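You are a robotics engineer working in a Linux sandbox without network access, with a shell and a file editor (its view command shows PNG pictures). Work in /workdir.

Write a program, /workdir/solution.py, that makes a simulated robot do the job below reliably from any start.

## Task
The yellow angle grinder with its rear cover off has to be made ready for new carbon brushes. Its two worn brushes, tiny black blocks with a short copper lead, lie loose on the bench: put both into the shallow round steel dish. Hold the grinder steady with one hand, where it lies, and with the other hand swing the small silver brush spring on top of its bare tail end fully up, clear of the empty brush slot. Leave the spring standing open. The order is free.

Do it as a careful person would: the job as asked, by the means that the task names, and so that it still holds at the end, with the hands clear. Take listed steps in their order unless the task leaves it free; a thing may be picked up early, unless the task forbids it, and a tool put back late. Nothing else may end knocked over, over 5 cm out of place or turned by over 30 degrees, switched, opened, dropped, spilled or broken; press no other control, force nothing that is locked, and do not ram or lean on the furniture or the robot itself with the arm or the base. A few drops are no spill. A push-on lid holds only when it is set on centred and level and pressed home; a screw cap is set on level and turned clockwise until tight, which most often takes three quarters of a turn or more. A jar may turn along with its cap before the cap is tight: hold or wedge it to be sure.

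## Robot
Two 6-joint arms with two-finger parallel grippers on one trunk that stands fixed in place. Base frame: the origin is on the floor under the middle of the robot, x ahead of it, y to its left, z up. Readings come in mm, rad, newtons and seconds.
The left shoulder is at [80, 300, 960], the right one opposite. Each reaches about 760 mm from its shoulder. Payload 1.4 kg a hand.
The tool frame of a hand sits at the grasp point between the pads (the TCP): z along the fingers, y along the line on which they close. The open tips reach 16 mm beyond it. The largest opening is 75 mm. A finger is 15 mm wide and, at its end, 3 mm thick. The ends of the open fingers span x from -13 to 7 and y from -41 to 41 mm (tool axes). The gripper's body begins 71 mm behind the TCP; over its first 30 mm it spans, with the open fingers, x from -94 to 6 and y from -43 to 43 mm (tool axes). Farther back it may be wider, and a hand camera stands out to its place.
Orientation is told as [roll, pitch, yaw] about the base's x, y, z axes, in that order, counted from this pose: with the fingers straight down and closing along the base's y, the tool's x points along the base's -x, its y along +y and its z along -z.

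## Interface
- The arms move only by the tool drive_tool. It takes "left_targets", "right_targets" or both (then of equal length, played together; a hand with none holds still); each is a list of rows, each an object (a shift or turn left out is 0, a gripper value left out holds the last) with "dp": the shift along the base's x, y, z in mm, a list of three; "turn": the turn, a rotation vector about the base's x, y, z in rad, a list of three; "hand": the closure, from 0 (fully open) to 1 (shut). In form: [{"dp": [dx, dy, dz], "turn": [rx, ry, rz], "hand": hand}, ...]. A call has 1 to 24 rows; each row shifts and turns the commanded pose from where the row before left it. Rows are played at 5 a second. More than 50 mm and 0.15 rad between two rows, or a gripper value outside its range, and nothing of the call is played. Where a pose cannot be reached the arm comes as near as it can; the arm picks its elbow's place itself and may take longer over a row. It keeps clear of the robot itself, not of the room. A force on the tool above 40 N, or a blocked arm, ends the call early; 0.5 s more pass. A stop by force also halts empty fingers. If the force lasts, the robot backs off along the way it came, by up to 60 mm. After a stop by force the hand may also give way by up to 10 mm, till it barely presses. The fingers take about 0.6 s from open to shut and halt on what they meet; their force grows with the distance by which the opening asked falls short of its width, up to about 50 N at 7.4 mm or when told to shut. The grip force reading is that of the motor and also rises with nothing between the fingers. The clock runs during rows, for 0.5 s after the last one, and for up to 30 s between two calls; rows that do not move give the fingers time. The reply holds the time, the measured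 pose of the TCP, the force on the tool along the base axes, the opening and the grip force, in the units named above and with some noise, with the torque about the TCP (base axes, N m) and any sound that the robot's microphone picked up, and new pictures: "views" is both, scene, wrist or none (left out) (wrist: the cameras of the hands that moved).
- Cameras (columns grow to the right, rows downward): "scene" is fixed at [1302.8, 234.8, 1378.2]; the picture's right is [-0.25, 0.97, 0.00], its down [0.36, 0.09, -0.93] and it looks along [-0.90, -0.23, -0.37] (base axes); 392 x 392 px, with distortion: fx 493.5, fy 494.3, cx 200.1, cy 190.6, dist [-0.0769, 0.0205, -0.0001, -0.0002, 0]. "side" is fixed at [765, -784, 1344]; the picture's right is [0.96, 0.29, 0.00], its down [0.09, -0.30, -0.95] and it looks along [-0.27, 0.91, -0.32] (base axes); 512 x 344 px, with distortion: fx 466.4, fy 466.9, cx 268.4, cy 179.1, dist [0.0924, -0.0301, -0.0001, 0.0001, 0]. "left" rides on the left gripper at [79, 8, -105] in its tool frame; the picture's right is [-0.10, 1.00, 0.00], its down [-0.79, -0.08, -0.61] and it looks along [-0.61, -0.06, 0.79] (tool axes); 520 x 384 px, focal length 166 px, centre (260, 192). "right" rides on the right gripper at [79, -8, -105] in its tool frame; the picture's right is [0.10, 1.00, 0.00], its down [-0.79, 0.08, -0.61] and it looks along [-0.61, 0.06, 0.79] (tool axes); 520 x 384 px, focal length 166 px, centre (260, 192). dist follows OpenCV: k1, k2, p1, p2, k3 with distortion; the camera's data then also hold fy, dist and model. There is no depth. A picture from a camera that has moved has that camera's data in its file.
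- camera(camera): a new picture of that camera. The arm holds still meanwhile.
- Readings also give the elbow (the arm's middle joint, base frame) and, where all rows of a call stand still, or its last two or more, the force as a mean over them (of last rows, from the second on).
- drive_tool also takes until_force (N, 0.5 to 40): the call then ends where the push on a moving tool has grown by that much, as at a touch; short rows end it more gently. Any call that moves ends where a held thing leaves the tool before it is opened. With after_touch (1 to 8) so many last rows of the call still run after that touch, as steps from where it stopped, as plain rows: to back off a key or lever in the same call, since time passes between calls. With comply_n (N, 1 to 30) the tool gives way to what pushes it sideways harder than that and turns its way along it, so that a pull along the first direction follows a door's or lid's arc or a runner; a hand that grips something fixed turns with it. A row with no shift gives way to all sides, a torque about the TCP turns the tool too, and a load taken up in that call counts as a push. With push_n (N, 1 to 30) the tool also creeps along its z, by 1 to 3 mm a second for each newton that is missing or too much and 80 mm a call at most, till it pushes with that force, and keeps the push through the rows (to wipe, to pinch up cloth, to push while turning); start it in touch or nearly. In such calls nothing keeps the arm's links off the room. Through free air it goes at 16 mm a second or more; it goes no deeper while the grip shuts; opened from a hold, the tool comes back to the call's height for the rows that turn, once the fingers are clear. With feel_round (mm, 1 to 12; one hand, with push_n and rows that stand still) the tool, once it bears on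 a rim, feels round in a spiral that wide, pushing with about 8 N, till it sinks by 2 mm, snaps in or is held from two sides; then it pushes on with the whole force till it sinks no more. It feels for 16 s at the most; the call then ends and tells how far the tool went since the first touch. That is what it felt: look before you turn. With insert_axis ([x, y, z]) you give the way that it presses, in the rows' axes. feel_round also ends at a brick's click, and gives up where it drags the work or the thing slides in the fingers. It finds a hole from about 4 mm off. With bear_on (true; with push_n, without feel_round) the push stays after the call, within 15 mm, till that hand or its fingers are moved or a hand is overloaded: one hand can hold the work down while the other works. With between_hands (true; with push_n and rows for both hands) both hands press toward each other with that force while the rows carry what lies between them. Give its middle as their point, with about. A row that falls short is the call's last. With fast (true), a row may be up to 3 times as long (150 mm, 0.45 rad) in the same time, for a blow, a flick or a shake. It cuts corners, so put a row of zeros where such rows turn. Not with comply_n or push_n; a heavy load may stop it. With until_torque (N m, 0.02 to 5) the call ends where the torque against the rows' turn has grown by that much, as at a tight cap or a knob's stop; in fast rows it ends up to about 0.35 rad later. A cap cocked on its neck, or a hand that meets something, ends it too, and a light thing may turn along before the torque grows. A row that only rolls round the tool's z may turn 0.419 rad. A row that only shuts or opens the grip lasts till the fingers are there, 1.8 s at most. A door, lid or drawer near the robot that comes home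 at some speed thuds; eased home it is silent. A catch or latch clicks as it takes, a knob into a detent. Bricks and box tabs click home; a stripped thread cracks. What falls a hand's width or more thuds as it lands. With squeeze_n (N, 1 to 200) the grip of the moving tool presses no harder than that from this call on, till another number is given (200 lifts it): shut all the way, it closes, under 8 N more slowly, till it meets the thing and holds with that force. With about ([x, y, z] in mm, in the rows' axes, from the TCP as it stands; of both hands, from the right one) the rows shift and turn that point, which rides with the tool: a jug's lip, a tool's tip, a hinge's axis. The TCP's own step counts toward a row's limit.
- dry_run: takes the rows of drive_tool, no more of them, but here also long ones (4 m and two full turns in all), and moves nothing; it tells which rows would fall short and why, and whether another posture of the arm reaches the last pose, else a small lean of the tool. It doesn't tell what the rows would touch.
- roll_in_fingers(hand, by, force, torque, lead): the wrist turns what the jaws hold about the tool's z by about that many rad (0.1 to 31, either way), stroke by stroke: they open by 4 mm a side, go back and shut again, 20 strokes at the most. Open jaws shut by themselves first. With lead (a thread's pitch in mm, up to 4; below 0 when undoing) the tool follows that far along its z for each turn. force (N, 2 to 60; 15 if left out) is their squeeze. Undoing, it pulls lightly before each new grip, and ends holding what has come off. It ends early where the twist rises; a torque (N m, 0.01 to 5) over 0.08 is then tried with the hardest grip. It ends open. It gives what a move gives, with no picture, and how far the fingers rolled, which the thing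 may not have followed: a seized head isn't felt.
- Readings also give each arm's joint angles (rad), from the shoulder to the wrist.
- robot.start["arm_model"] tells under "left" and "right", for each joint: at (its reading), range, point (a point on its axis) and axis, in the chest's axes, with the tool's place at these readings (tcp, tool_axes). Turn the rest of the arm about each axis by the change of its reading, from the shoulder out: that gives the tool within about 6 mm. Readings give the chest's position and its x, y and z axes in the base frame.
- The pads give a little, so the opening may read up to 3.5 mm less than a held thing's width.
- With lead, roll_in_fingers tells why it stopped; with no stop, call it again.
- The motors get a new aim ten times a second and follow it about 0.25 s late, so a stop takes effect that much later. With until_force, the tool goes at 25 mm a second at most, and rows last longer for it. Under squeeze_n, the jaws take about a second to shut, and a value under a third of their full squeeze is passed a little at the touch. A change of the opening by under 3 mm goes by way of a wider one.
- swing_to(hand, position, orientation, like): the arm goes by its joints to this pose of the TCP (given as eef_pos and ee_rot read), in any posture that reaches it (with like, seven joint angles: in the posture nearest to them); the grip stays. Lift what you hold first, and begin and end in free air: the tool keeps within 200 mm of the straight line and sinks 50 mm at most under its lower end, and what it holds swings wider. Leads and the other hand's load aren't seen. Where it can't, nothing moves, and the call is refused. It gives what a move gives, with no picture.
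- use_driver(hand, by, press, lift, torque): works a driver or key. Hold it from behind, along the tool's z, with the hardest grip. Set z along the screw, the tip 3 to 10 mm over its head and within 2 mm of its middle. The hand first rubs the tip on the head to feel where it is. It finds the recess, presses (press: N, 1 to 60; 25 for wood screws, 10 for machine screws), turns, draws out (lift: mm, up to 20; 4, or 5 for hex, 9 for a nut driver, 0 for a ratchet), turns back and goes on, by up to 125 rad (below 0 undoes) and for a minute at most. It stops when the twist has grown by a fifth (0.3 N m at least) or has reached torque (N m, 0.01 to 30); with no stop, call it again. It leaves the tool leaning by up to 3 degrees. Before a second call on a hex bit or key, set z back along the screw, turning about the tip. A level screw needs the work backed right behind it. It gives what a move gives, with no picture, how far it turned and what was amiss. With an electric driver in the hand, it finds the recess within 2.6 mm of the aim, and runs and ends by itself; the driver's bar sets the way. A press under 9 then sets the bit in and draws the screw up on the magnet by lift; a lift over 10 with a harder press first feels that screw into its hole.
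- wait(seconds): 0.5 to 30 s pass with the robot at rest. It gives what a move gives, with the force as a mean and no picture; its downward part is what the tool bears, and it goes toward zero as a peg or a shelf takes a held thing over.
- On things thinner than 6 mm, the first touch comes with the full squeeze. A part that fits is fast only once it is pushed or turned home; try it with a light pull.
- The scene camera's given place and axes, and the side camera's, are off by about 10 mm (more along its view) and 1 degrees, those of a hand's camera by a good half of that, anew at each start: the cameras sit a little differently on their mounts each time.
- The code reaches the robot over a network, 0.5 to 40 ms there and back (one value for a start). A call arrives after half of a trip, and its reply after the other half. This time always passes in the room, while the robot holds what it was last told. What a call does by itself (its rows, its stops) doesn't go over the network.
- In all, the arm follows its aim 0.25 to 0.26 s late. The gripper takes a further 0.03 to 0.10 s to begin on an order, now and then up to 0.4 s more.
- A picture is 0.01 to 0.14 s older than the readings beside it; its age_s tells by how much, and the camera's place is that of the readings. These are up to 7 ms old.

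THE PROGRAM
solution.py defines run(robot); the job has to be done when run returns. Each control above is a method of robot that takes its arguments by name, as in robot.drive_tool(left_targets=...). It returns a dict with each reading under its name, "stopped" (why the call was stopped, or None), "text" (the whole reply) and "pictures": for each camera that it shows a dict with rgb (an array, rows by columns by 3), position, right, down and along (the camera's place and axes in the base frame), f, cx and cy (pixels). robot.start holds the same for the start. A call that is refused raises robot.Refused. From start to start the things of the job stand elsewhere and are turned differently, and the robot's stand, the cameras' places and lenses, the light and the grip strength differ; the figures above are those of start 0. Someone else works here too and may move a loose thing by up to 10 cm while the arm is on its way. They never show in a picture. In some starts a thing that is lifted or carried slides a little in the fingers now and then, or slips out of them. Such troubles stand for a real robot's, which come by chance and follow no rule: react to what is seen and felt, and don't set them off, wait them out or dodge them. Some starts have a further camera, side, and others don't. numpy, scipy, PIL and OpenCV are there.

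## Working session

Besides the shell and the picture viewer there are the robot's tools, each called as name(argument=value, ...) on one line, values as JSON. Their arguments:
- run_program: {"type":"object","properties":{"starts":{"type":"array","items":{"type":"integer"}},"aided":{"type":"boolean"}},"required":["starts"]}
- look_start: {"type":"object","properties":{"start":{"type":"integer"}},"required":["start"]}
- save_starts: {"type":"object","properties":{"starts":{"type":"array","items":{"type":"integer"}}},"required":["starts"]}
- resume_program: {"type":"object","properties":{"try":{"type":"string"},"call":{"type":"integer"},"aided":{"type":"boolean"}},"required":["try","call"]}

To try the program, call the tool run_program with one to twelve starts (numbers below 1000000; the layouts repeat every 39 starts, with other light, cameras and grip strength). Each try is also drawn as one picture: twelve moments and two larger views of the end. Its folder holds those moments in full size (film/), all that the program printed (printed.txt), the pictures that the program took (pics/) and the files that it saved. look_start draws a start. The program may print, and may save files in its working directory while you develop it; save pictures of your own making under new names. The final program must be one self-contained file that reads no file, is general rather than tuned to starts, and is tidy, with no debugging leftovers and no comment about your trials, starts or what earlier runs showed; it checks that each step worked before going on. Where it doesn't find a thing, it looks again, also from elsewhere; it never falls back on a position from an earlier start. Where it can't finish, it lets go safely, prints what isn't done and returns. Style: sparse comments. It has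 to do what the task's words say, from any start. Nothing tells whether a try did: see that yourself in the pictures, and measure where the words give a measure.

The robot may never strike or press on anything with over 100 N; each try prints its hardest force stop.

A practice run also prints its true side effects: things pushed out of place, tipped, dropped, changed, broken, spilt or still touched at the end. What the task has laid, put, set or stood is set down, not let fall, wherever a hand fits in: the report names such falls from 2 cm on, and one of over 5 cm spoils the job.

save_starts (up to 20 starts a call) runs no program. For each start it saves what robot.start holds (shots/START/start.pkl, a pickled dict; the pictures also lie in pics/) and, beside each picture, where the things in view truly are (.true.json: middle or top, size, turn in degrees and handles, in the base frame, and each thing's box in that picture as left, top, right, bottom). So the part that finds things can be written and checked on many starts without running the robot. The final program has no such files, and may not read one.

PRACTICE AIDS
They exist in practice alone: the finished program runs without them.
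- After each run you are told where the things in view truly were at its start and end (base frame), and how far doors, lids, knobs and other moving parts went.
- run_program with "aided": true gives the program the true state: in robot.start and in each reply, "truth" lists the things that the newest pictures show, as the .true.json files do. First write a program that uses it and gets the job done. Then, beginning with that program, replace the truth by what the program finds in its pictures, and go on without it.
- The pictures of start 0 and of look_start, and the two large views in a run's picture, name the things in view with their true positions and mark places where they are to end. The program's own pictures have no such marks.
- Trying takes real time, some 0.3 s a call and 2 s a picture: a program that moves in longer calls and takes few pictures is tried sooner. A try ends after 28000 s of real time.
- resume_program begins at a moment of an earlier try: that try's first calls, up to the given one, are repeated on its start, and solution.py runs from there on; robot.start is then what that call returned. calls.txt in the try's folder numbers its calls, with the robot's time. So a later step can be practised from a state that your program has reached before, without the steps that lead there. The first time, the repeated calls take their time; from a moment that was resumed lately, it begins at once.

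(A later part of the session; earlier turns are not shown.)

run_program(starts=[312,314,316,319,320,321,323])

```text
start 312: the program ran to its end; ended at 500 s after 304 calls; force stops 0; side effects: none; picture: runs/065_start312/film.png
truly, at the start (base frame, mm): worn carbon brush middle [617.0, -169.0, 927.0], turned 168.0 degrees; steel parts dish middle [701.0, 9.0, 941.0], turned -1.0 degrees; used carbon brush middle [650.0, -126.0, 927.0], turned -90.0 degrees; angle grinder middle [531.0, 132.0, 959.0], turned 0.0 degrees; solder spool middle [509.0, 392.0, 938.0], turned -90.0 degrees; rear cover middle [530.0, -291.0, 950.0], turned 1.0 degrees; worn grinding disc middle [530.0, 248.0, 938.0], turned -90.0 degrees; disc guard middle [540.0, 219.0, 940.0], turned to -0.0 degrees (shut -40.0, open 40.0); spindle lock button middle [520.0, 207.0, 1002.0], slid to -0.0 (shut 0.0, open 4.0); cover screw middle [519.0, -458.0, 923.0], turned -140.0 degrees; cross-head screwdriver middle [519.0, -113.0, 928.0], turned -66.0 degrees; grinder switch middle [565.0, 121.0, 963.0], slid to -0.0 (shut 0.0, open 12.0); grinder cord middle [629.0, -381.0, 929.0]; tape measure middle [635.0, 381.0, 937.0], turned -87.0 degrees; side handle middle [464.0, 610.0, 941.0], turned 172.0 degrees; soldering gun middle [587.0, 607.0, 936.0], turned -103.0 degrees
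truly, at the end (base frame, mm): worn carbon brush middle [699.0, -27.0, 937.0], turned -116.0 degrees; steel parts dish middle [701.0, 9.0, 941.0], turned -1.0 degrees; used carbon brush middle [696.0, 18.0, 941.0], turned -91.0 degrees; angle grinder middle [533.0, 133.0, 959.0], turned 2.0 degrees; spindle lock button middle [519.0, 206.0, 1002.0], slid to -0.0 (shut 0.0, open 4.0); guard clamp lever middle [506.0, 270.0, 955.0], turned to -0.0 degrees (shut 0.0, open 70.0); rear cover middle [551.0, -283.0, 955.0], turned 2.0 degrees; worn grinding disc middle [528.0, 247.0, 938.0], turned -88.0 degrees; solder spool middle [509.0, 392.0, 938.0], turned -90.0 degrees; disc guard middle [539.0, 219.0, 940.0], turned to -0.0 degrees (shut -40.0, open 40.0); cross-head screwdriver middle [521.0, -112.0, 930.0], turned -68.0 degrees; tape lock slider middle [599.0, 384.0, 937.0], slid to 0.0 (shut 0.0, open 6.0); tape hook middle [603.0, 398.0, 937.0], slid to -0.0 (shut 0.0, open 48.0); grinder switch middle [568.0, 122.0, 963.0], slid to -0.0 (shut 0.0, open 12.0); grinder cord middle [634.0, -380.0, 929.0]; tape measure middle [635.0, 381.0, 937.0], turned -87.0 degrees
truly, parts that move: disc guard turns from -40 (shut) to 40 (open) degrees: -0 at the start, -0 to -0 on the way, -0 at the end; spindle lock button slides from 0 (shut) to 4 (open) mm: -0 at the start, -0 to -0 on the way, -0 at the end; grinder switch slides from 0 (shut) to 12 (open) mm: -0 at the start, -0 to -0 on the way, -0 at the end; guard clamp lever turns from 0 (shut) to 70 (open) degrees: -0 at the start, -0 to -0 on the way, -0 at the end; tape lock slider slides from 0 (shut) to 6 (open) mm: 0 at the start, 0 to 0 on the way, 0 at the end; brush box flap turns from 0 (shut) to 130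 (open) degrees: -0 at the start, -0 to -0 on the way, -0 at the end; spare switch rocker turns from -10 (shut) to 10 (open) degrees: -10 at the start, -10 to -10 on the way, -10 at the end; upper brush spring turns from 0 (shut) to 80 (open) degrees: 0 at the start, 0 to 80 on the way, 80 at the end
drags 0 leads 2 pinches 2 shut 6.3 4.5 releases 2 hold 57.4 pushes 24 22 watch 6 6 83 81

start 314: the program ran to its end; ended at 436 s after 240 calls; force stops 0; side effects: none; picture: runs/065_start314/film.png
truly, at the start (base frame, mm): worn carbon brush middle [628.0, -69.0, 927.0], turned -61.0 degrees; steel parts dish middle [677.0, 51.0, 941.0], turned -3.0 degrees; used carbon brush middle [650.0, -126.0, 927.0], turned -90.0 degrees; angle grinder middle [531.0, 132.0, 959.0], turned 0.0 degrees; solder spool middle [509.0, 392.0, 938.0], turned -90.0 degrees; rear cover middle [530.0, -291.0, 950.0], turned 1.0 degrees; worn grinding disc middle [530.0, 248.0, 938.0], turned -90.0 degrees; disc guard middle [540.0, 219.0, 940.0], turned to -0.0 degrees (shut -40.0, open 40.0); spindle lock button middle [520.0, 207.0, 1002.0], slid to -0.0 (shut 0.0, open 4.0); cover screw middle [519.0, -458.0, 923.0], turned -140.0 degrees; cross-head screwdriver middle [519.0, -113.0, 928.0], turned -66.0 degrees; grinder switch middle [565.0, 121.0, 963.0], slid to -0.0 (shut 0.0, open 12.0); grinder cord middle [629.0, -381.0, 929.0]; tape measure middle [635.0, 381.0, 937.0], turned -87.0 degrees; side handle middle [464.0, 610.0, 941.0], turned 172.0 degrees; soldering gun middle [587.0, 607.0, 936.0], turned -103.0 degrees
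truly, at the end (base frame, mm): worn carbon brush middle [664.0, 52.0, 941.0], turned 81.0 degrees; steel parts dish middle [677.0, 51.0, 941.0], turned -3.0 degrees; used carbon brush middle [668.0, 53.0, 941.0], turned -34.0 degrees; angle grinder middle [531.0, 132.0, 959.0], turned 1.0 degrees; spindle lock button middle [520.0, 207.0, 1002.0], slid to -0.0 (shut 0.0, open 4.0); guard clamp lever middle [508.0, 271.0, 955.0], turned to -0.0 degrees (shut 0.0, open 70.0); rear cover middle [530.0, -290.0, 950.0], turned 2.0 degrees; worn grinding disc middle [529.0, 247.0, 938.0], turned -89.0 degrees; solder spool middle [509.0, 392.0, 938.0], turned -90.0 degrees; disc guard middle [540.0, 219.0, 940.0], turned to -0.0 degrees (shut -40.0, open 40.0); cross-head screwdriver middle [519.0, -112.0, 928.0], turned -67.0 degrees; tape lock slider middle [599.0, 384.0, 937.0], slid to 0.0 (shut 0.0, open 6.0); tape hook middle [603.0, 398.0, 937.0], slid to -0.0 (shut 0.0, open 48.0); grinder switch middle [566.0, 121.0, 963.0], slid to -0.0 (shut 0.0, open 12.0); grinder cord middle [630.0, -380.0, 928.0]; tape measure middle [635.0, 381.0, 937.0], turned -87.0 degrees
truly, parts that move: disc guard turns from -40 (shut) to 40 (open) degrees: -0 at the start, -0 to -0 on the way, -0 at the end; spindle lock button slides from 0 (shut) to 4 (open) mm: -0 at the start, -0 to -0 on the way, -0 at the end; grinder switch slides from 0 (shut) to 12 (open) mm: -0 at the start, -0 to -0 on the way, -0 at the end; guard clamp lever turns from 0 (shut) to 70 (open) degrees: -0 at the start, -0 to -0 on the way, -0 at the end; tape lock slider slides from 0 (shut) to 6 (open) mm: 0 at the start, 0 to 0 on the way, 0 at the end; tape hook slides from 0 (shut) to 48 (open)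 mm: -0 at the start, -0 to -0 on the way, -0 at the end; brush box flap turns from 0 (shut) to 130 (open) degrees: -0 at the start, -0 to -0 on the way, -0 at the end; spare switch rocker turns from -10 (shut) to 10 (open) degrees: -10 at the start, -10 to -10 on the way, -10 at the end
drags 0 leads 3 pinches 2 shut 6.3 4.0 releases 2 hold 55.6 pushes 23 watch 8 81 78

start 316: the program ran to its end; ended at 402 s after 237 calls; force stops 0; side effects: none; picture: runs/065_start316/film.png
truly, at the start (base frame, mm): worn carbon brush middle [611.0, -174.0, 927.0], turned 20.0 degrees; steel parts dish middle [665.0, 30.0, 941.0], turned -90.0 degrees; used carbon brush middle [650.0, -126.0, 927.0], turned -90.0 degrees; angle grinder middle [531.0, 132.0, 959.0], turned 0.0 degrees; solder spool middle [509.0, 392.0, 938.0], turned -90.0 degrees; rear cover middle [530.0, -291.0, 950.0], turned 1.0 degrees; worn grinding disc middle [530.0, 248.0, 938.0], turned -90.0 degrees; disc guard middle [540.0, 219.0, 940.0], turned to -0.0 degrees (shut -40.0, open 40.0); spindle lock button middle [520.0, 207.0, 1002.0], slid to -0.0 (shut 0.0, open 4.0); cover screw middle [519.0, -458.0, 923.0], turned -140.0 degrees; cross-head screwdriver middle [519.0, -113.0, 928.0], turned -66.0 degrees; grinder switch middle [565.0, 121.0, 963.0], slid to -0.0 (shut 0.0, open 12.0); grinder cord middle [629.0, -381.0, 929.0]; tape measure middle [635.0, 381.0, 937.0], turned -87.0 degrees; side handle middle [464.0, 610.0, 941.0], turned 172.0 degrees; soldering gun middle [587.0, 607.0, 936.0], turned -103.0 degrees
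truly, at the end (base frame, mm): worn carbon brush middle [678.0, -5.0, 939.0], turned 49.0 degrees; steel parts dish middle [665.0, 30.0, 941.0], turned -90.0 degrees; used carbon brush middle [661.0, 49.0, 941.0], turned -38.0 degrees; angle grinder middle [531.0, 132.0, 959.0], turned 1.0 degrees; spindle lock button middle [520.0, 207.0, 1002.0], slid to -0.0 (shut 0.0, open 4.0); guard clamp lever middle [509.0, 271.0, 955.0], turned to -0.0 degrees (shut 0.0, open 70.0); rear cover middle [530.0, -290.0, 950.0], turned 2.0 degrees; worn grinding disc middle [530.0, 248.0, 938.0], turned -90.0 degrees; solder spool middle [509.0, 392.0, 938.0], turned -90.0 degrees; disc guard middle [540.0, 219.0, 940.0], turned to -0.0 degrees (shut -40.0, open 40.0); cross-head screwdriver middle [519.0, -112.0, 928.0], turned -67.0 degrees; tape lock slider middle [599.0, 384.0, 937.0], slid to 0.0 (shut 0.0, open 6.0); tape hook middle [603.0, 398.0, 937.0], slid to -0.0 (shut 0.0, open 48.0); grinder switch middle [566.0, 121.0, 963.0], slid to -0.0 (shut 0.0, open 12.0); grinder cord middle [629.0, -380.0, 928.0]; tape measure middle [635.0, 381.0, 937.0], turned -87.0 degrees
truly, parts that move: disc guard turns from -40 (shut) to 40 (open) degrees: -0 at the start, -0 to -0 on the way, -0 at the end; spindle lock button slides from 0 (shut) to 4 (open) mm: -0 at the start, -0 to -0 on the way, -0 at the end; grinder switch slides from 0 (shut) to 12 (open) mm: -0 at the start, -0 to -0 on the way, -0 at the end; guard clamp lever turns from 0 (shut) to 70 (open) degrees: -0 at the start, -0 to -0 on the way, -0 at the end; tape lock slider slides from 0 (shut) to 6 (open) mm: 0 at the start, 0 to 0 on the way, 0 at the end; tape hook slides from 0 (shut) to 48 (open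) mm: -0 at the start, -0 to -0 on the way, -0 at the end; brush box flap turns from 0 (shut) to 130 (open) degrees: -0 at the start, -0 to -0 on the way, -0 at the end; spare switch rocker turns from -10 (shut) to 10 (open) degrees: -10 at the start, -10 to -10 on the way, -10 at the end
drags 0 leads 2 pinches 2 shut 4.4 4.2 releases 2 hold 55.7 pushes 19 watch 4 79 85

start 319: the program ran to its end; ended at 460 s after 270 calls; force stops 0; side effects: none; picture: runs/065_start319/film.png
truly, at the start (base frame, mm): worn carbon brush middle [597.0, -132.0, 927.0], turned -174.0 degrees; steel parts dish middle [676.0, -21.0, 941.0], turned 89.0 degrees; used carbon brush middle [650.0, -176.0, 927.0], turned -90.0 degrees; angle grinder middle [531.0, 82.0, 959.0], turned 0.0 degrees; solder spool middle [509.0, 342.0, 938.0], turned -90.0 degrees; rear cover middle [530.0, -341.0, 950.0], turned 1.0 degrees; worn grinding disc middle [530.0, 198.0, 938.0], turned -90.0 degrees; grinder spindle middle [530.0, 197.0, 940.0], turned to 0.0 degrees (shut 0.0, open 360.0); cross-head screwdriver middle [519.0, -163.0, 928.0], turned -66.0 degrees; disc guard middle [540.0, 169.0, 940.0], turned to -0.0 degrees (shut -40.0, open 40.0); spindle lock button middle [520.0, 157.0, 1002.0], slid to -0.0 (shut 0.0, open 4.0); cover screw middle [519.0, -508.0, 923.0], turned -140.0 degrees; side handle middle [464.0, 560.0, 941.0], turned 172.0 degrees; soldering gun middle [587.0, 557.0, 936.0], turned -103.0 degrees; tape measure middle [635.0, 331.0, 937.0], turned -87.0 degrees; grinder cord middle [629.0, -431.0, 929.0]
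truly, at the end (base frame, mm): worn carbon brush middle [691.0, -61.0, 937.0], turned -177.0 degrees; steel parts dish middle [676.0, -21.0, 941.0], turned 90.0 degrees; used carbon brush middle [676.0, -7.0, 941.0], turned -77.0 degrees; angle grinder middle [531.0, 82.0, 959.0], turned 0.0 degrees; guard clamp lever middle [509.0, 221.0, 955.0], turned to -0.0 degrees (shut 0.0, open 70.0); rear cover middle [530.0, -340.0, 950.0], turned 2.0 degrees; solder spool middle [509.0, 342.0, 938.0], turned -90.0 degrees; spindle lock button middle [520.0, 157.0, 1002.0], slid to -0.0 (shut 0.0, open 4.0); worn grinding disc middle [530.0, 198.0, 938.0], turned -90.0 degrees; cross-head screwdriver middle [519.0, -162.0, 928.0], turned -67.0 degrees; disc guard middle [540.0, 169.0, 940.0], turned to -0.0 degrees (shut -40.0, open 40.0); tape lock slider middle [599.0, 334.0, 937.0], slid to 0.0 (shut 0.0, open 6.0); tape hook middle [603.0, 348.0, 937.0], slid to -0.0 (shut 0.0, open 48.0); tape measure middle [635.0, 331.0, 937.0], turned -87.0 degrees; soldering gun middle [587.0, 557.0, 936.0], turned -103.0 degrees; grinder cord middle [629.0, -430.0, 928.0]
truly, parts that move: grinder spindle turns from 0 (shut) to 360 (open) degrees: 0 at the start, 0 to 0 on the way, 0 at the end; disc guard turns from -40 (shut) to 40 (open) degrees: -0 at the start, -0 to -0 on the way, -0 at the end; spindle lock button slides from 0 (shut) to 4 (open) mm: -0 at the start, -0 to -0 on the way, -0 at the end; grinder switch slides from 0 (shut) to 12 (open) mm: -0 at the start, -0 to -0 on the way, -0 at the end; guard clamp lever turns from 0 (shut) to 70 (open) degrees: -0 at the start, -0 to -0 on the way, -0 at the end; tape lock slider slides from 0 (shut) to 6 (open)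 mm: 0 at the start, 0 to 0 on the way, 0 at the end; tape hook slides from 0 (shut) to 48 (open) mm: -0 at the start, -0 to -0 on the way, -0 at the end; spare switch rocker turns from -10 (shut) to 10 (open) degrees: -10 at the start, -10 to -10 on the way, -10 at the end
drags 0 leads 4 pinches 2 shut 6.1 5.1 releases 2 hold 55.8 pushes 19 watch 8 81 82

start 320: the program ran to its end; ended at 419 s after 239 calls; force stops 0; side effects: none; picture: runs/065_start320/film.png
truly, at the start (base frame, mm): worn carbon brush middle [641.0, -166.0, 927.0], turned 20.0 degrees; steel parts dish middle [673.0, 35.0, 941.0], turned 91.0 degrees; used carbon brush middle [650.0, -126.0, 927.0], turned -90.0 degrees; angle grinder middle [531.0, 132.0, 959.0], turned 0.0 degrees; solder spool middle [509.0, 392.0, 938.0], turned -90.0 degrees; rear cover middle [530.0, -291.0, 950.0], turned 1.0 degrees; worn grinding disc middle [530.0, 248.0, 938.0], turned -90.0 degrees; disc guard middle [540.0, 219.0, 940.0], turned to -0.0 degrees (shut -40.0, open 40.0); spindle lock button middle [520.0, 207.0, 1002.0], slid to -0.0 (shut 0.0, open 4.0); cover screw middle [519.0, -458.0, 923.0], turned -140.0 degrees; cross-head screwdriver middle [519.0, -113.0, 928.0], turned -66.0 degrees; tape lock slider middle [599.0, 384.0, 937.0], slid to 0.0 (shut 0.0, open 6.0); grinder switch middle [565.0, 121.0, 963.0], slid to -0.0 (shut 0.0, open 12.0); grinder cord middle [629.0, -381.0, 929.0]; tape measure middle [635.0, 381.0, 937.0], turned -87.0 degrees; side handle middle [464.0, 610.0, 941.0], turned 172.0 degrees
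truly, at the end (base frame, mm): worn carbon brush middle [674.0, 18.0, 939.0], turned 69.0 degrees; steel parts dish middle [673.0, 35.0, 941.0], turned 91.0 degrees; used carbon brush middle [674.0, 63.0, 941.0], turned -110.0 degrees; angle grinder middle [531.0, 132.0, 959.0], turned 0.0 degrees; spindle lock button middle [520.0, 207.0, 1002.0], slid to -0.0 (shut 0.0, open 4.0); guard clamp lever middle [509.0, 271.0, 955.0], turned to -0.0 degrees (shut 0.0, open 70.0); rear cover middle [530.0, -290.0, 950.0], turned 2.0 degrees; worn grinding disc middle [530.0, 248.0, 938.0], turned -90.0 degrees; solder spool middle [509.0, 392.0, 938.0], turned -90.0 degrees; disc guard middle [540.0, 219.0, 940.0], turned to 0.0 degrees (shut -40.0, open 40.0); tape lock slider middle [599.0, 384.0, 937.0], slid to 0.0 (shut 0.0, open 6.0); cross-head screwdriver middle [519.0, -112.0, 928.0], turned -67.0 degrees; tape hook middle [603.0, 398.0, 937.0], slid to -0.0 (shut 0.0, open 48.0); grinder switch middle [565.0, 121.0, 963.0], slid to -0.0 (shut 0.0, open 12.0); tape measure middle [635.0, 381.0, 937.0], turned -87.0 degrees; grinder cord middle [629.0, -380.0, 928.0]
truly, parts that move: disc guard turns from -40 (shut) to 40 (open) degrees: -0 at the start, -0 to -0 on the way, 0 at the end; spindle lock button slides from 0 (shut) to 4 (open) mm: -0 at the start, -0 to -0 on the way, -0 at the end; tape lock slider slides from 0 (shut) to 6 (open) mm: 0 at the start, 0 to 0 on the way, 0 at the end; grinder switch slides from 0 (shut) to 12 (open) mm: -0 at the start, -0 to -0 on the way, -0 at the end; guard clamp lever turns from 0 (shut) to 70 (open) degrees: -0 at the start, -0 to -0 on the way, -0 at the end; tape hook slides from 0 (shut) to 48 (open) mm: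 -0 at the start, -0 to -0 on the way, -0 at the end; brush box flap turns from 0 (shut) to 130 (open) degrees: -0 at the start, -0 to -0 on the way, -0 at the end; spare switch rocker turns from -10 (shut) to 10 (open) degrees: -10 at the start, -10 to -10 on the way, -10 at the end
drags 0 leads 2 pinches 2 shut 5.9 4.2 releases 2 hold 55.7 pushes 22 watch 8 78 82

start 321: the program ran to its end; ended at 397 s after 226 calls; force stops 0; side effects: none; picture: runs/065_start321/film.png
truly, at the start (base frame, mm): worn carbon brush middle [651.0, -185.0, 927.0], turned 40.0 degrees; steel parts dish middle [665.0, -70.0, 941.0], turned -90.0 degrees; used carbon brush middle [650.0, -226.0, 927.0], turned -90.0 degrees; angle grinder middle [531.0, 32.0, 959.0], turned 0.0 degrees; solder spool middle [509.0, 292.0, 938.0], turned -90.0 degrees; cross-head screwdriver middle [519.0, -213.0, 928.0], turned -66.0 degrees; rear cover middle [530.0, -391.0, 950.0], turned 1.0 degrees; guard clamp lever middle [509.0, 171.0, 955.0], turned to -0.0 degrees (shut 0.0, open 70.0); side handle middle [464.0, 510.0, 941.0], turned 172.0 degrees; flange nut middle [530.0, 148.0, 933.0], turned -90.0 degrees; worn grinding disc middle [530.0, 148.0, 938.0], turned -90.0 degrees; grinder spindle middle [530.0, 147.0, 940.0], turned to 0.0 degrees (shut 0.0, open 360.0); soldering gun middle [587.0, 507.0, 936.0], turned -103.0 degrees; disc guard middle [540.0, 119.0, 940.0], turned to -0.0 degrees (shut -40.0, open 40.0); tape hook middle [603.0, 298.0, 937.0], slid to -0.0 (shut 0.0, open 48.0); soldering gun trigger middle [568.0, 459.0, 938.0], slid to -0.0 (shut 0.0, open 6.0)
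truly, at the end (base frame, mm): worn carbon brush middle [634.0, -43.0, 939.0], turned -15.0 degrees; steel parts dish middle [665.0, -70.0, 941.0], turned -90.0 degrees; used carbon brush middle [663.0, -61.0, 941.0], turned -90.0 degrees; angle grinder middle [531.0, 32.0, 959.0], turned 0.0 degrees; upper brush spring middle [542.0, -39.0, 973.0], turned to 80.0 degrees (shut 0.0, open 80.0); solder spool middle [509.0, 292.0, 938.0], turned -90.0 degrees; rear cover middle [530.0, -391.0, 950.0], turned 1.0 degrees; cross-head screwdriver middle [519.0, -213.0, 928.0], turned -66.0 degrees; guard clamp lever middle [509.0, 171.0, 955.0], turned to -0.0 degrees (shut 0.0, open 70.0); spindle lock button middle [520.0, 107.0, 1002.0], slid to -0.0 (shut 0.0, open 4.0); tape lock slider middle [599.0, 284.0, 937.0], slid to 0.0 (shut 0.0, open 6.0); tape hook middle [603.0, 298.0, 937.0], slid to -0.0 (shut 0.0, open 48.0); worn grinding disc middle [530.0, 148.0, 938.0], turned -90.0 degrees; soldering gun middle [587.0, 507.0, 936.0], turned -103.0 degrees; tape measure middle [635.0, 281.0, 937.0], turned -87.0 degrees; disc guard middle [540.0, 119.0, 940.0], turned to -0.0 degrees (shut -40.0, open 40.0)
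truly, parts that move: guard clamp lever turns from 0 (shut) to 70 (open) degrees: -0 at the start, -0 to -0 on the way, -0 at the end; grinder spindle turns from 0 (shut) to 360 (open) degrees: 0 at the start, 0 to 0 on the way, 0 at the end; disc guard turns from -40 (shut) to 40 (open) degrees: -0 at the start, -0 to -0 on the way, -0 at the end; tape hook slides from 0 (shut) to 48 (open) mm: -0 at the start, -0 to -0 on the way, -0 at the end; soldering gun trigger slides from 0 (shut) to 6 (open) mm: -0 at the start, -0 to -0 on the way, -0 at the end; spindle lock button slides from 0 (shut) to 4 (open) mm: -0 at the start, -0 to -0 on the way, -0 at the end; grinder switch slides from 0 (shut) to 12 (open) mm: -0 at the start, -0 to -0 on the way, -0 at the end; tape lock slider slides from 0 (shut) to 6 (open) mm: 0 at the start, 0 to 0 on the way, 0 at the end
drags 0 leads 2 pinches 2 shut 6.2 4.4 releases 2 hold 55.4 pushes 20 watch 8 81 79

start 323: the program ran to its end; ended at 418 s after 238 calls; force stops 0; side effects: none; picture: runs/065_start323/film.png
truly, at the start (base frame, mm): worn carbon brush middle [665.0, -93.0, 927.0], turned 14.0 degrees; steel parts dish middle [665.0, 30.0, 941.0], turned -90.0 degrees; used carbon brush middle [650.0, -126.0, 927.0], turned -90.0 degrees; angle grinder middle [531.0, 132.0, 959.0], turned 0.0 degrees; guard clamp lever middle [509.0, 271.0, 955.0], turned to -0.0 degrees (shut 0.0, open 70.0); solder spool middle [509.0, 392.0, 938.0], turned -90.0 degrees; rear cover middle [530.0, -291.0, 950.0], turned 1.0 degrees; worn grinding disc middle [530.0, 248.0, 938.0], turned -90.0 degrees; disc guard middle [540.0, 219.0, 940.0], turned to -0.0 degrees (shut -40.0, open 40.0);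 spindle lock button middle [520.0, 207.0, 1002.0], slid to -0.0 (shut 0.0, open 4.0); cover screw middle [519.0, -458.0, 923.0], turned -140.0 degrees; cross-head screwdriver middle [519.0, -113.0, 928.0], turned -66.0 degrees; grinder switch middle [565.0, 121.0, 963.0], slid to -0.0 (shut 0.0, open 12.0); grinder cord middle [629.0, -381.0, 929.0]; tape measure middle [635.0, 381.0, 937.0], turned -87.0 degrees; side handle middle [464.0, 610.0, 941.0], turned 172.0 degrees
truly, at the end (base frame, mm): worn carbon brush middle [675.0, -2.0, 939.0], turned 34.0 degrees; steel parts dish middle [665.0, 30.0, 941.0], turned -90.0 degrees; used carbon brush middle [659.0, 44.0, 941.0], turned -81.0 degrees; angle grinder middle [531.0, 132.0, 959.0], turned 0.0 degrees; spindle lock button middle [520.0, 207.0, 1002.0], slid to -0.0 (shut 0.0, open 4.0); guard clamp lever middle [510.0, 271.0, 955.0], turned to -0.0 degrees (shut 0.0, open 70.0); rear cover middle [531.0, -290.0, 950.0], turned 3.0 degrees; worn grinding disc middle [530.0, 248.0, 938.0], turned -90.0 degrees; solder spool middle [509.0, 392.0, 938.0], turned -90.0 degrees; disc guard middle [540.0, 218.0, 940.0], turned to 0.0 degrees (shut -40.0, open 40.0); tape lock slider middle [599.0, 384.0, 937.0], slid to 0.0 (shut 0.0, open 6.0); cross-head screwdriver middle [519.0, -112.0, 928.0], turned -67.0 degrees; tape hook middle [603.0, 398.0, 937.0], slid to -0.0 (shut 0.0, open 48.0); grinder switch middle [565.0, 121.0, 963.0], slid to -0.0 (shut 0.0, open 12.0); tape measure middle [635.0, 381.0, 937.0], turned -87.0 degrees; grinder cord middle [630.0, -380.0, 928.0]
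truly, parts that move: guard clamp lever turns from 0 (shut) to 70 (open) degrees: -0 at the start, -0 to -0 on the way, -0 at the end; disc guard turns from -40 (shut) to 40 (open) degrees: -0 at the start, -0 to -0 on the way, 0 at the end; spindle lock button slides from 0 (shut) to 4 (open) mm: -0 at the start, -0 to -0 on the way, -0 at the end; grinder switch slides from 0 (shut) to 12 (open) mm: -0 at the start, -0 to -0 on the way, -0 at the end; tape lock slider slides from 0 (shut) to 6 (open) mm: 0 at the start, 0 to 0 on the way, 0 at the end; tape hook slides from 0 (shut) to 48 (open) mm: -0 at the start, -0 to -0 on the way, -0 at the end; brush box flap turns from 0 (shut) to 130 (open) degrees: -0 at the start, -0 to -0 on the way, -0 at the end; spare switch rocker turns from -10 (shut) to 10 (open) degrees: -10 at the start, -10 to -10 on the way, -10 at the end
drags 0 leads 2 pinches 2 shut 6.5 6.3 releases 2 hold 56.0 pushes 19 watch 7 79 79
```

```bash
cd /workdir; cut -c1-230 runs/065_start312/dbg.txt; cut -c1-230 runs/065_start314/dbg.txt | head -20
```

```text
map 918.6856265018995 [700.  -18.  961.7] 0.6224407436520047 [542.6  47.9 973.9  -0. ] 0.511230681718097
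<map_room call 42>

lead 0.44 [ 645. -156.  931.] False right 3 dish [ 4.  4. -6.] 0.45 [0.58 bulk 0.03 copper 0.10 block 0.97] close 0.58 [-0.5  1.6 -1.1] u [268.   0.   0.]
pinch cost 0.02 lean 0.49 tilt -0.43 open 16 bend 0.87 gap 36.1 [-3.   0.  -2.5] others 12
sight [-0.2  1.4  0.7] 1.12 [-0.3  0.8  0.4] 1.32 [-0.   0.8  0.1] [-0.1  0.1  0.2] shut 6.3 lifted 6.3
release cost 0.13 lean 0.92 tilt -0.76 bend 0.63 gap 9.5 [ 0.3  2.  30. ]
dish [ 4.  6. -6.] 0.77 down [0.  0.3 0.5] 6.3
dish [ 0.  4. -6.] 0.79 0.47 [ -3.   3. -12.] 0.04 [ -7.   7. -22.] 
lead 0.29 [ 606. -191.  933.] False right 3 dish [ 2. -4.  4.] 0.35 [0.44 bulk 0.07 copper 0.25 block 1.00] close 0.44 [-0.7  3.  -0.8] w [165.   0.   0.]
pinch cost 0.02 lean 0.43 tilt -0.16 open 19 bend 0.98 gap 33.4 [-2.9 -0.  -0.8] others 19
sight [-0.5  0.3  0. ] 1.39 [-0.8 -0.   0. ] 1.80 [0.5 0.3 1.4] [0.5 0.1 1. ] shut 4.5 lifted 4.5
release cost 0.46 lean 1.00 tilt -0.22 bend 0.69 gap 10.3 [ -8.7 -24.5  30. ]
dish [6. 6. 0.] 0.55 dish [-6. -6.  0.] 0.68 release cost 0.43 lean 1.03 tilt -0.29 bend 0.76 gap 8.5 [ -2.5 -25.1  30. ]
dish [2. 4. 2.] 0.51 down [-0.7  0.   1.3] 4.5
dish [0. 2. 0.] 0.75 0.45 [ -3.   5. -13.] 0.40 [ -8. -37. -22.] <stow_brushes call 162>
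watch [-3.8  2.6  0.9  0. ] 0.79 6 0.59
body [ 1.9  1.4 -1.4  0. ] 0.60
above 0.26 [ 2.2 -2.2  0.   0. ] hold [-0.4 -0.2 -2. ] [-1.3  0.9  0.4] 57.4 19.2
<held call 198>
push 0.20 0.45 1.0 59.0 sight [-0.4 -0.   0.   0. ] 0.93 level 2.1 end -2.8,-9.6,3.8 after 24
watch [ 1.  -0.1 -2.7  0. ] 0.93 6 0.22
push 0.20 0.45 1.0 59.0 sight [-0.1  0.2  0.   0. ] 0.87 level 0.9 end 7.4,-7.5,0.3 after 22
watch [ 4.4 -0.5  0.   0. ] 0.95 83 0.57
watch [ 0.5  0.3 -0.5  0. ] 0.95 81 0.55
<open_spring call 302>
<withdraw call 304>
map 915.4255396712745 [678.   46.  956.4] 0.6578795001940481 [541.4  64.1 970.    0. ] 0.523852709095169
<map_room call 42>

lead 0.48 [ 652. -135.  928.] False right 3 dish  0.25 [0.58 bulk 0.02 copper 0.21 block 1.00] close 0.58 [-0.8 -2.  -0.9] u [270.   0.   0.]
pinch cost 0.01 lean 0.59 tilt -0.38 open 17 bend 0.87 gap 18.8 [-2.2  0.3 -2.9] others 4
sight [0.6 0.8 0.3] 1.32 [0.1 0.6 0.2] 1.56 [-0.1  0.8 -1.1] [0.2 0.1 0.3] shut 6.3 lifted 6.3
release cost 0.27 lean 0.92 tilt -0.78 bend 0.67 gap 7.8 [-3.2 -7.1 32.6]
dish [0. 0. 2.] 0.68 down [0.1 0.8 1.2] 6.4
dish [0. 0. 0.] 0.81 0.49 [ -5.  -3. -16.] 0.03 [-24. -43.  -8.] 
lead 0.44 [705. 314. 922.] False left 3 dish  0.13 [0.60 bulk 0.60 copper 0.05 block 1.00] close 0.00 [-2.2 -0.8 -0.1] u [255.   0. -90.]

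lead 0.39 [631. -76. 929.] False right 3 dish [-2.  0.  0.] 0.46 [0.42 bulk 0.00 copper 0.18 block 0.97] close 0.42 [ 0.1 -1.6 -2. ] w [298.   0.   0.]
pinch cost 0.00 lean 0.74 tilt 0.25 open 15 bend 0.84 gap 16.0 [-0.5 -0.1 -3.2] others 0
sight [-0.1 -0.7 -0.1] 1.42 [-0.  -0.3  0. ] 1.21 [-0.1  0.7  0.3] [ 1.1 -0.   0. ] shut 4.0 lifted 4.0
release cost 0.88 lean 0.92 tilt -0.74 bend 0.71 gap 8.8 [-23.6   8.4  36.5]
dish [0. 0. 0.] 0.69 down [-1.7 -0.4  1.3] 4.1
dish [0. 0. 0.] 0.88 0.43 [ -7.   5. -18.] 0.38 [ -4.  -3. -18.] <stow_brushes call 149>
watch [-2.5 -3.3 -2.1  0. ] 0.92 8 0.26
body [3.8 5.8 0.3 0. ] 0.61
above 0.27 [-1.  -0.5  0.   0. ] hold [ 1.4  0.  -2.2] [1.2 1.  2.1] 55.6 16.8
```

View /workdir/runs/065_start312/film.png

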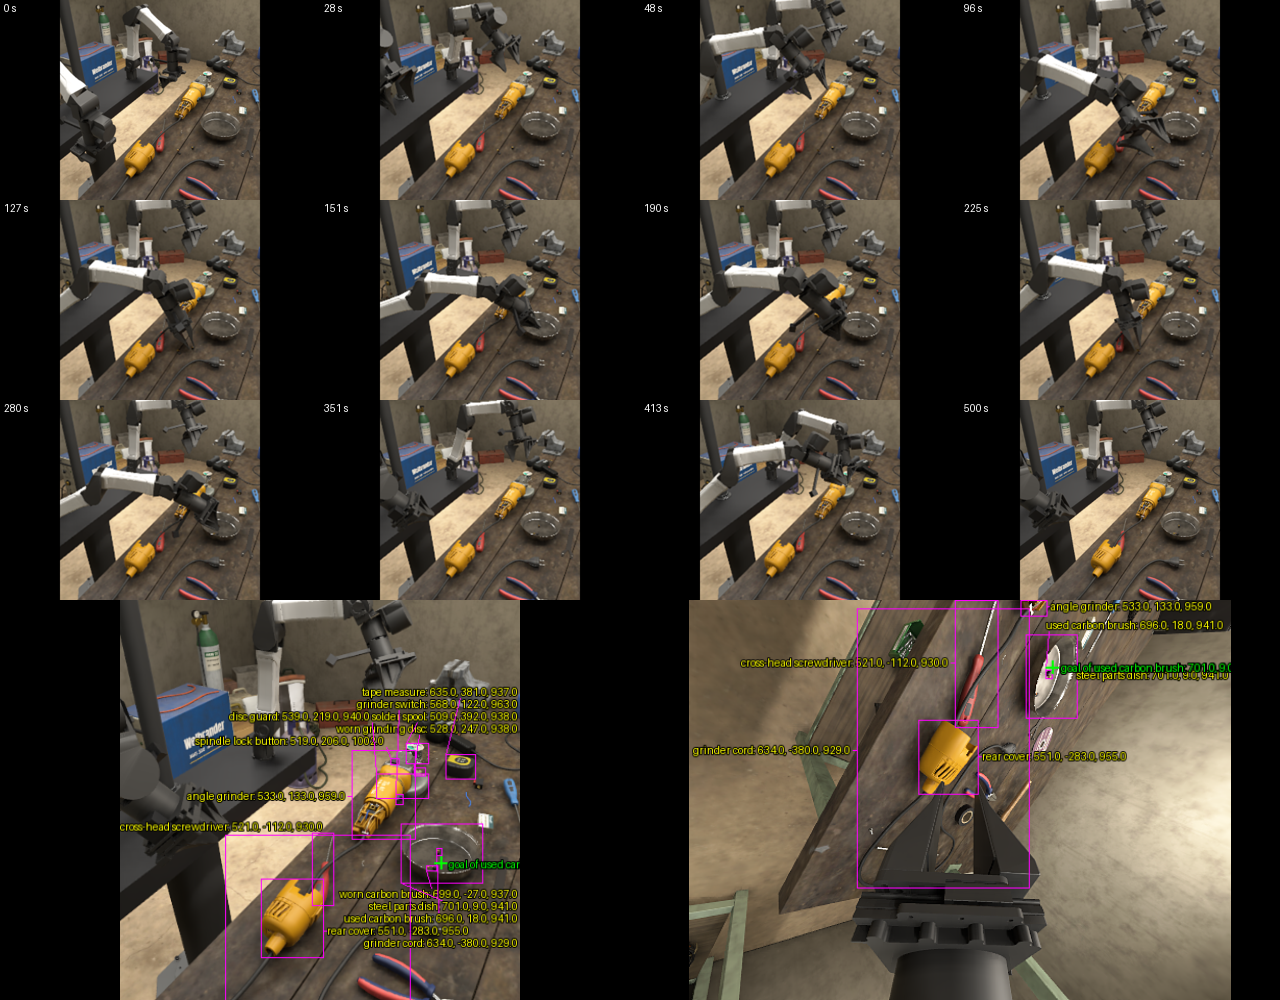

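```bash
cd /workdir; ls; wc -l src/*.py solution.py; cat dev/build.py; ls runs | tail -20
```

```text
dev
pics
runs
shots
solution.py
src
start0
   504 src/a_core.py
   100 src/b_room.py
   242 src/c_find.py
   195 src/d_rig.py
    51 src/e_map.py
   323 src/f_brush.py
   179 src/g_spring.py
    21 src/h_run.py
  1709 solution.py
  3324 total
import sys,glob,re
src='\n\n'.join(open(f).read().rstrip('\n')+'\n' for f in sorted(glob.glob('/workdir/src/*.py')))
if sys.argv[1]=='final': src=''.join(l for l in src.splitlines(True) if not l.rstrip().endswith('#dbg'))
else: src+=open('/workdir/dev/hooks.py').read()
if len(sys.argv)>2: src+=open(sys.argv[2]).read()
compile(src,'s','exec');open('/workdir/solution.py','w').write(src);print(src.count('\n'),'lines')
055_start272
056_start248
057_start248
058_start233
059_start248
060_start248
061_start248
062_start248
063_start233
064_start274
064_start276
064_start279
064_start283
065_start312
065_start314
065_start316
065_start319
065_start320
065_start321
065_start323
```

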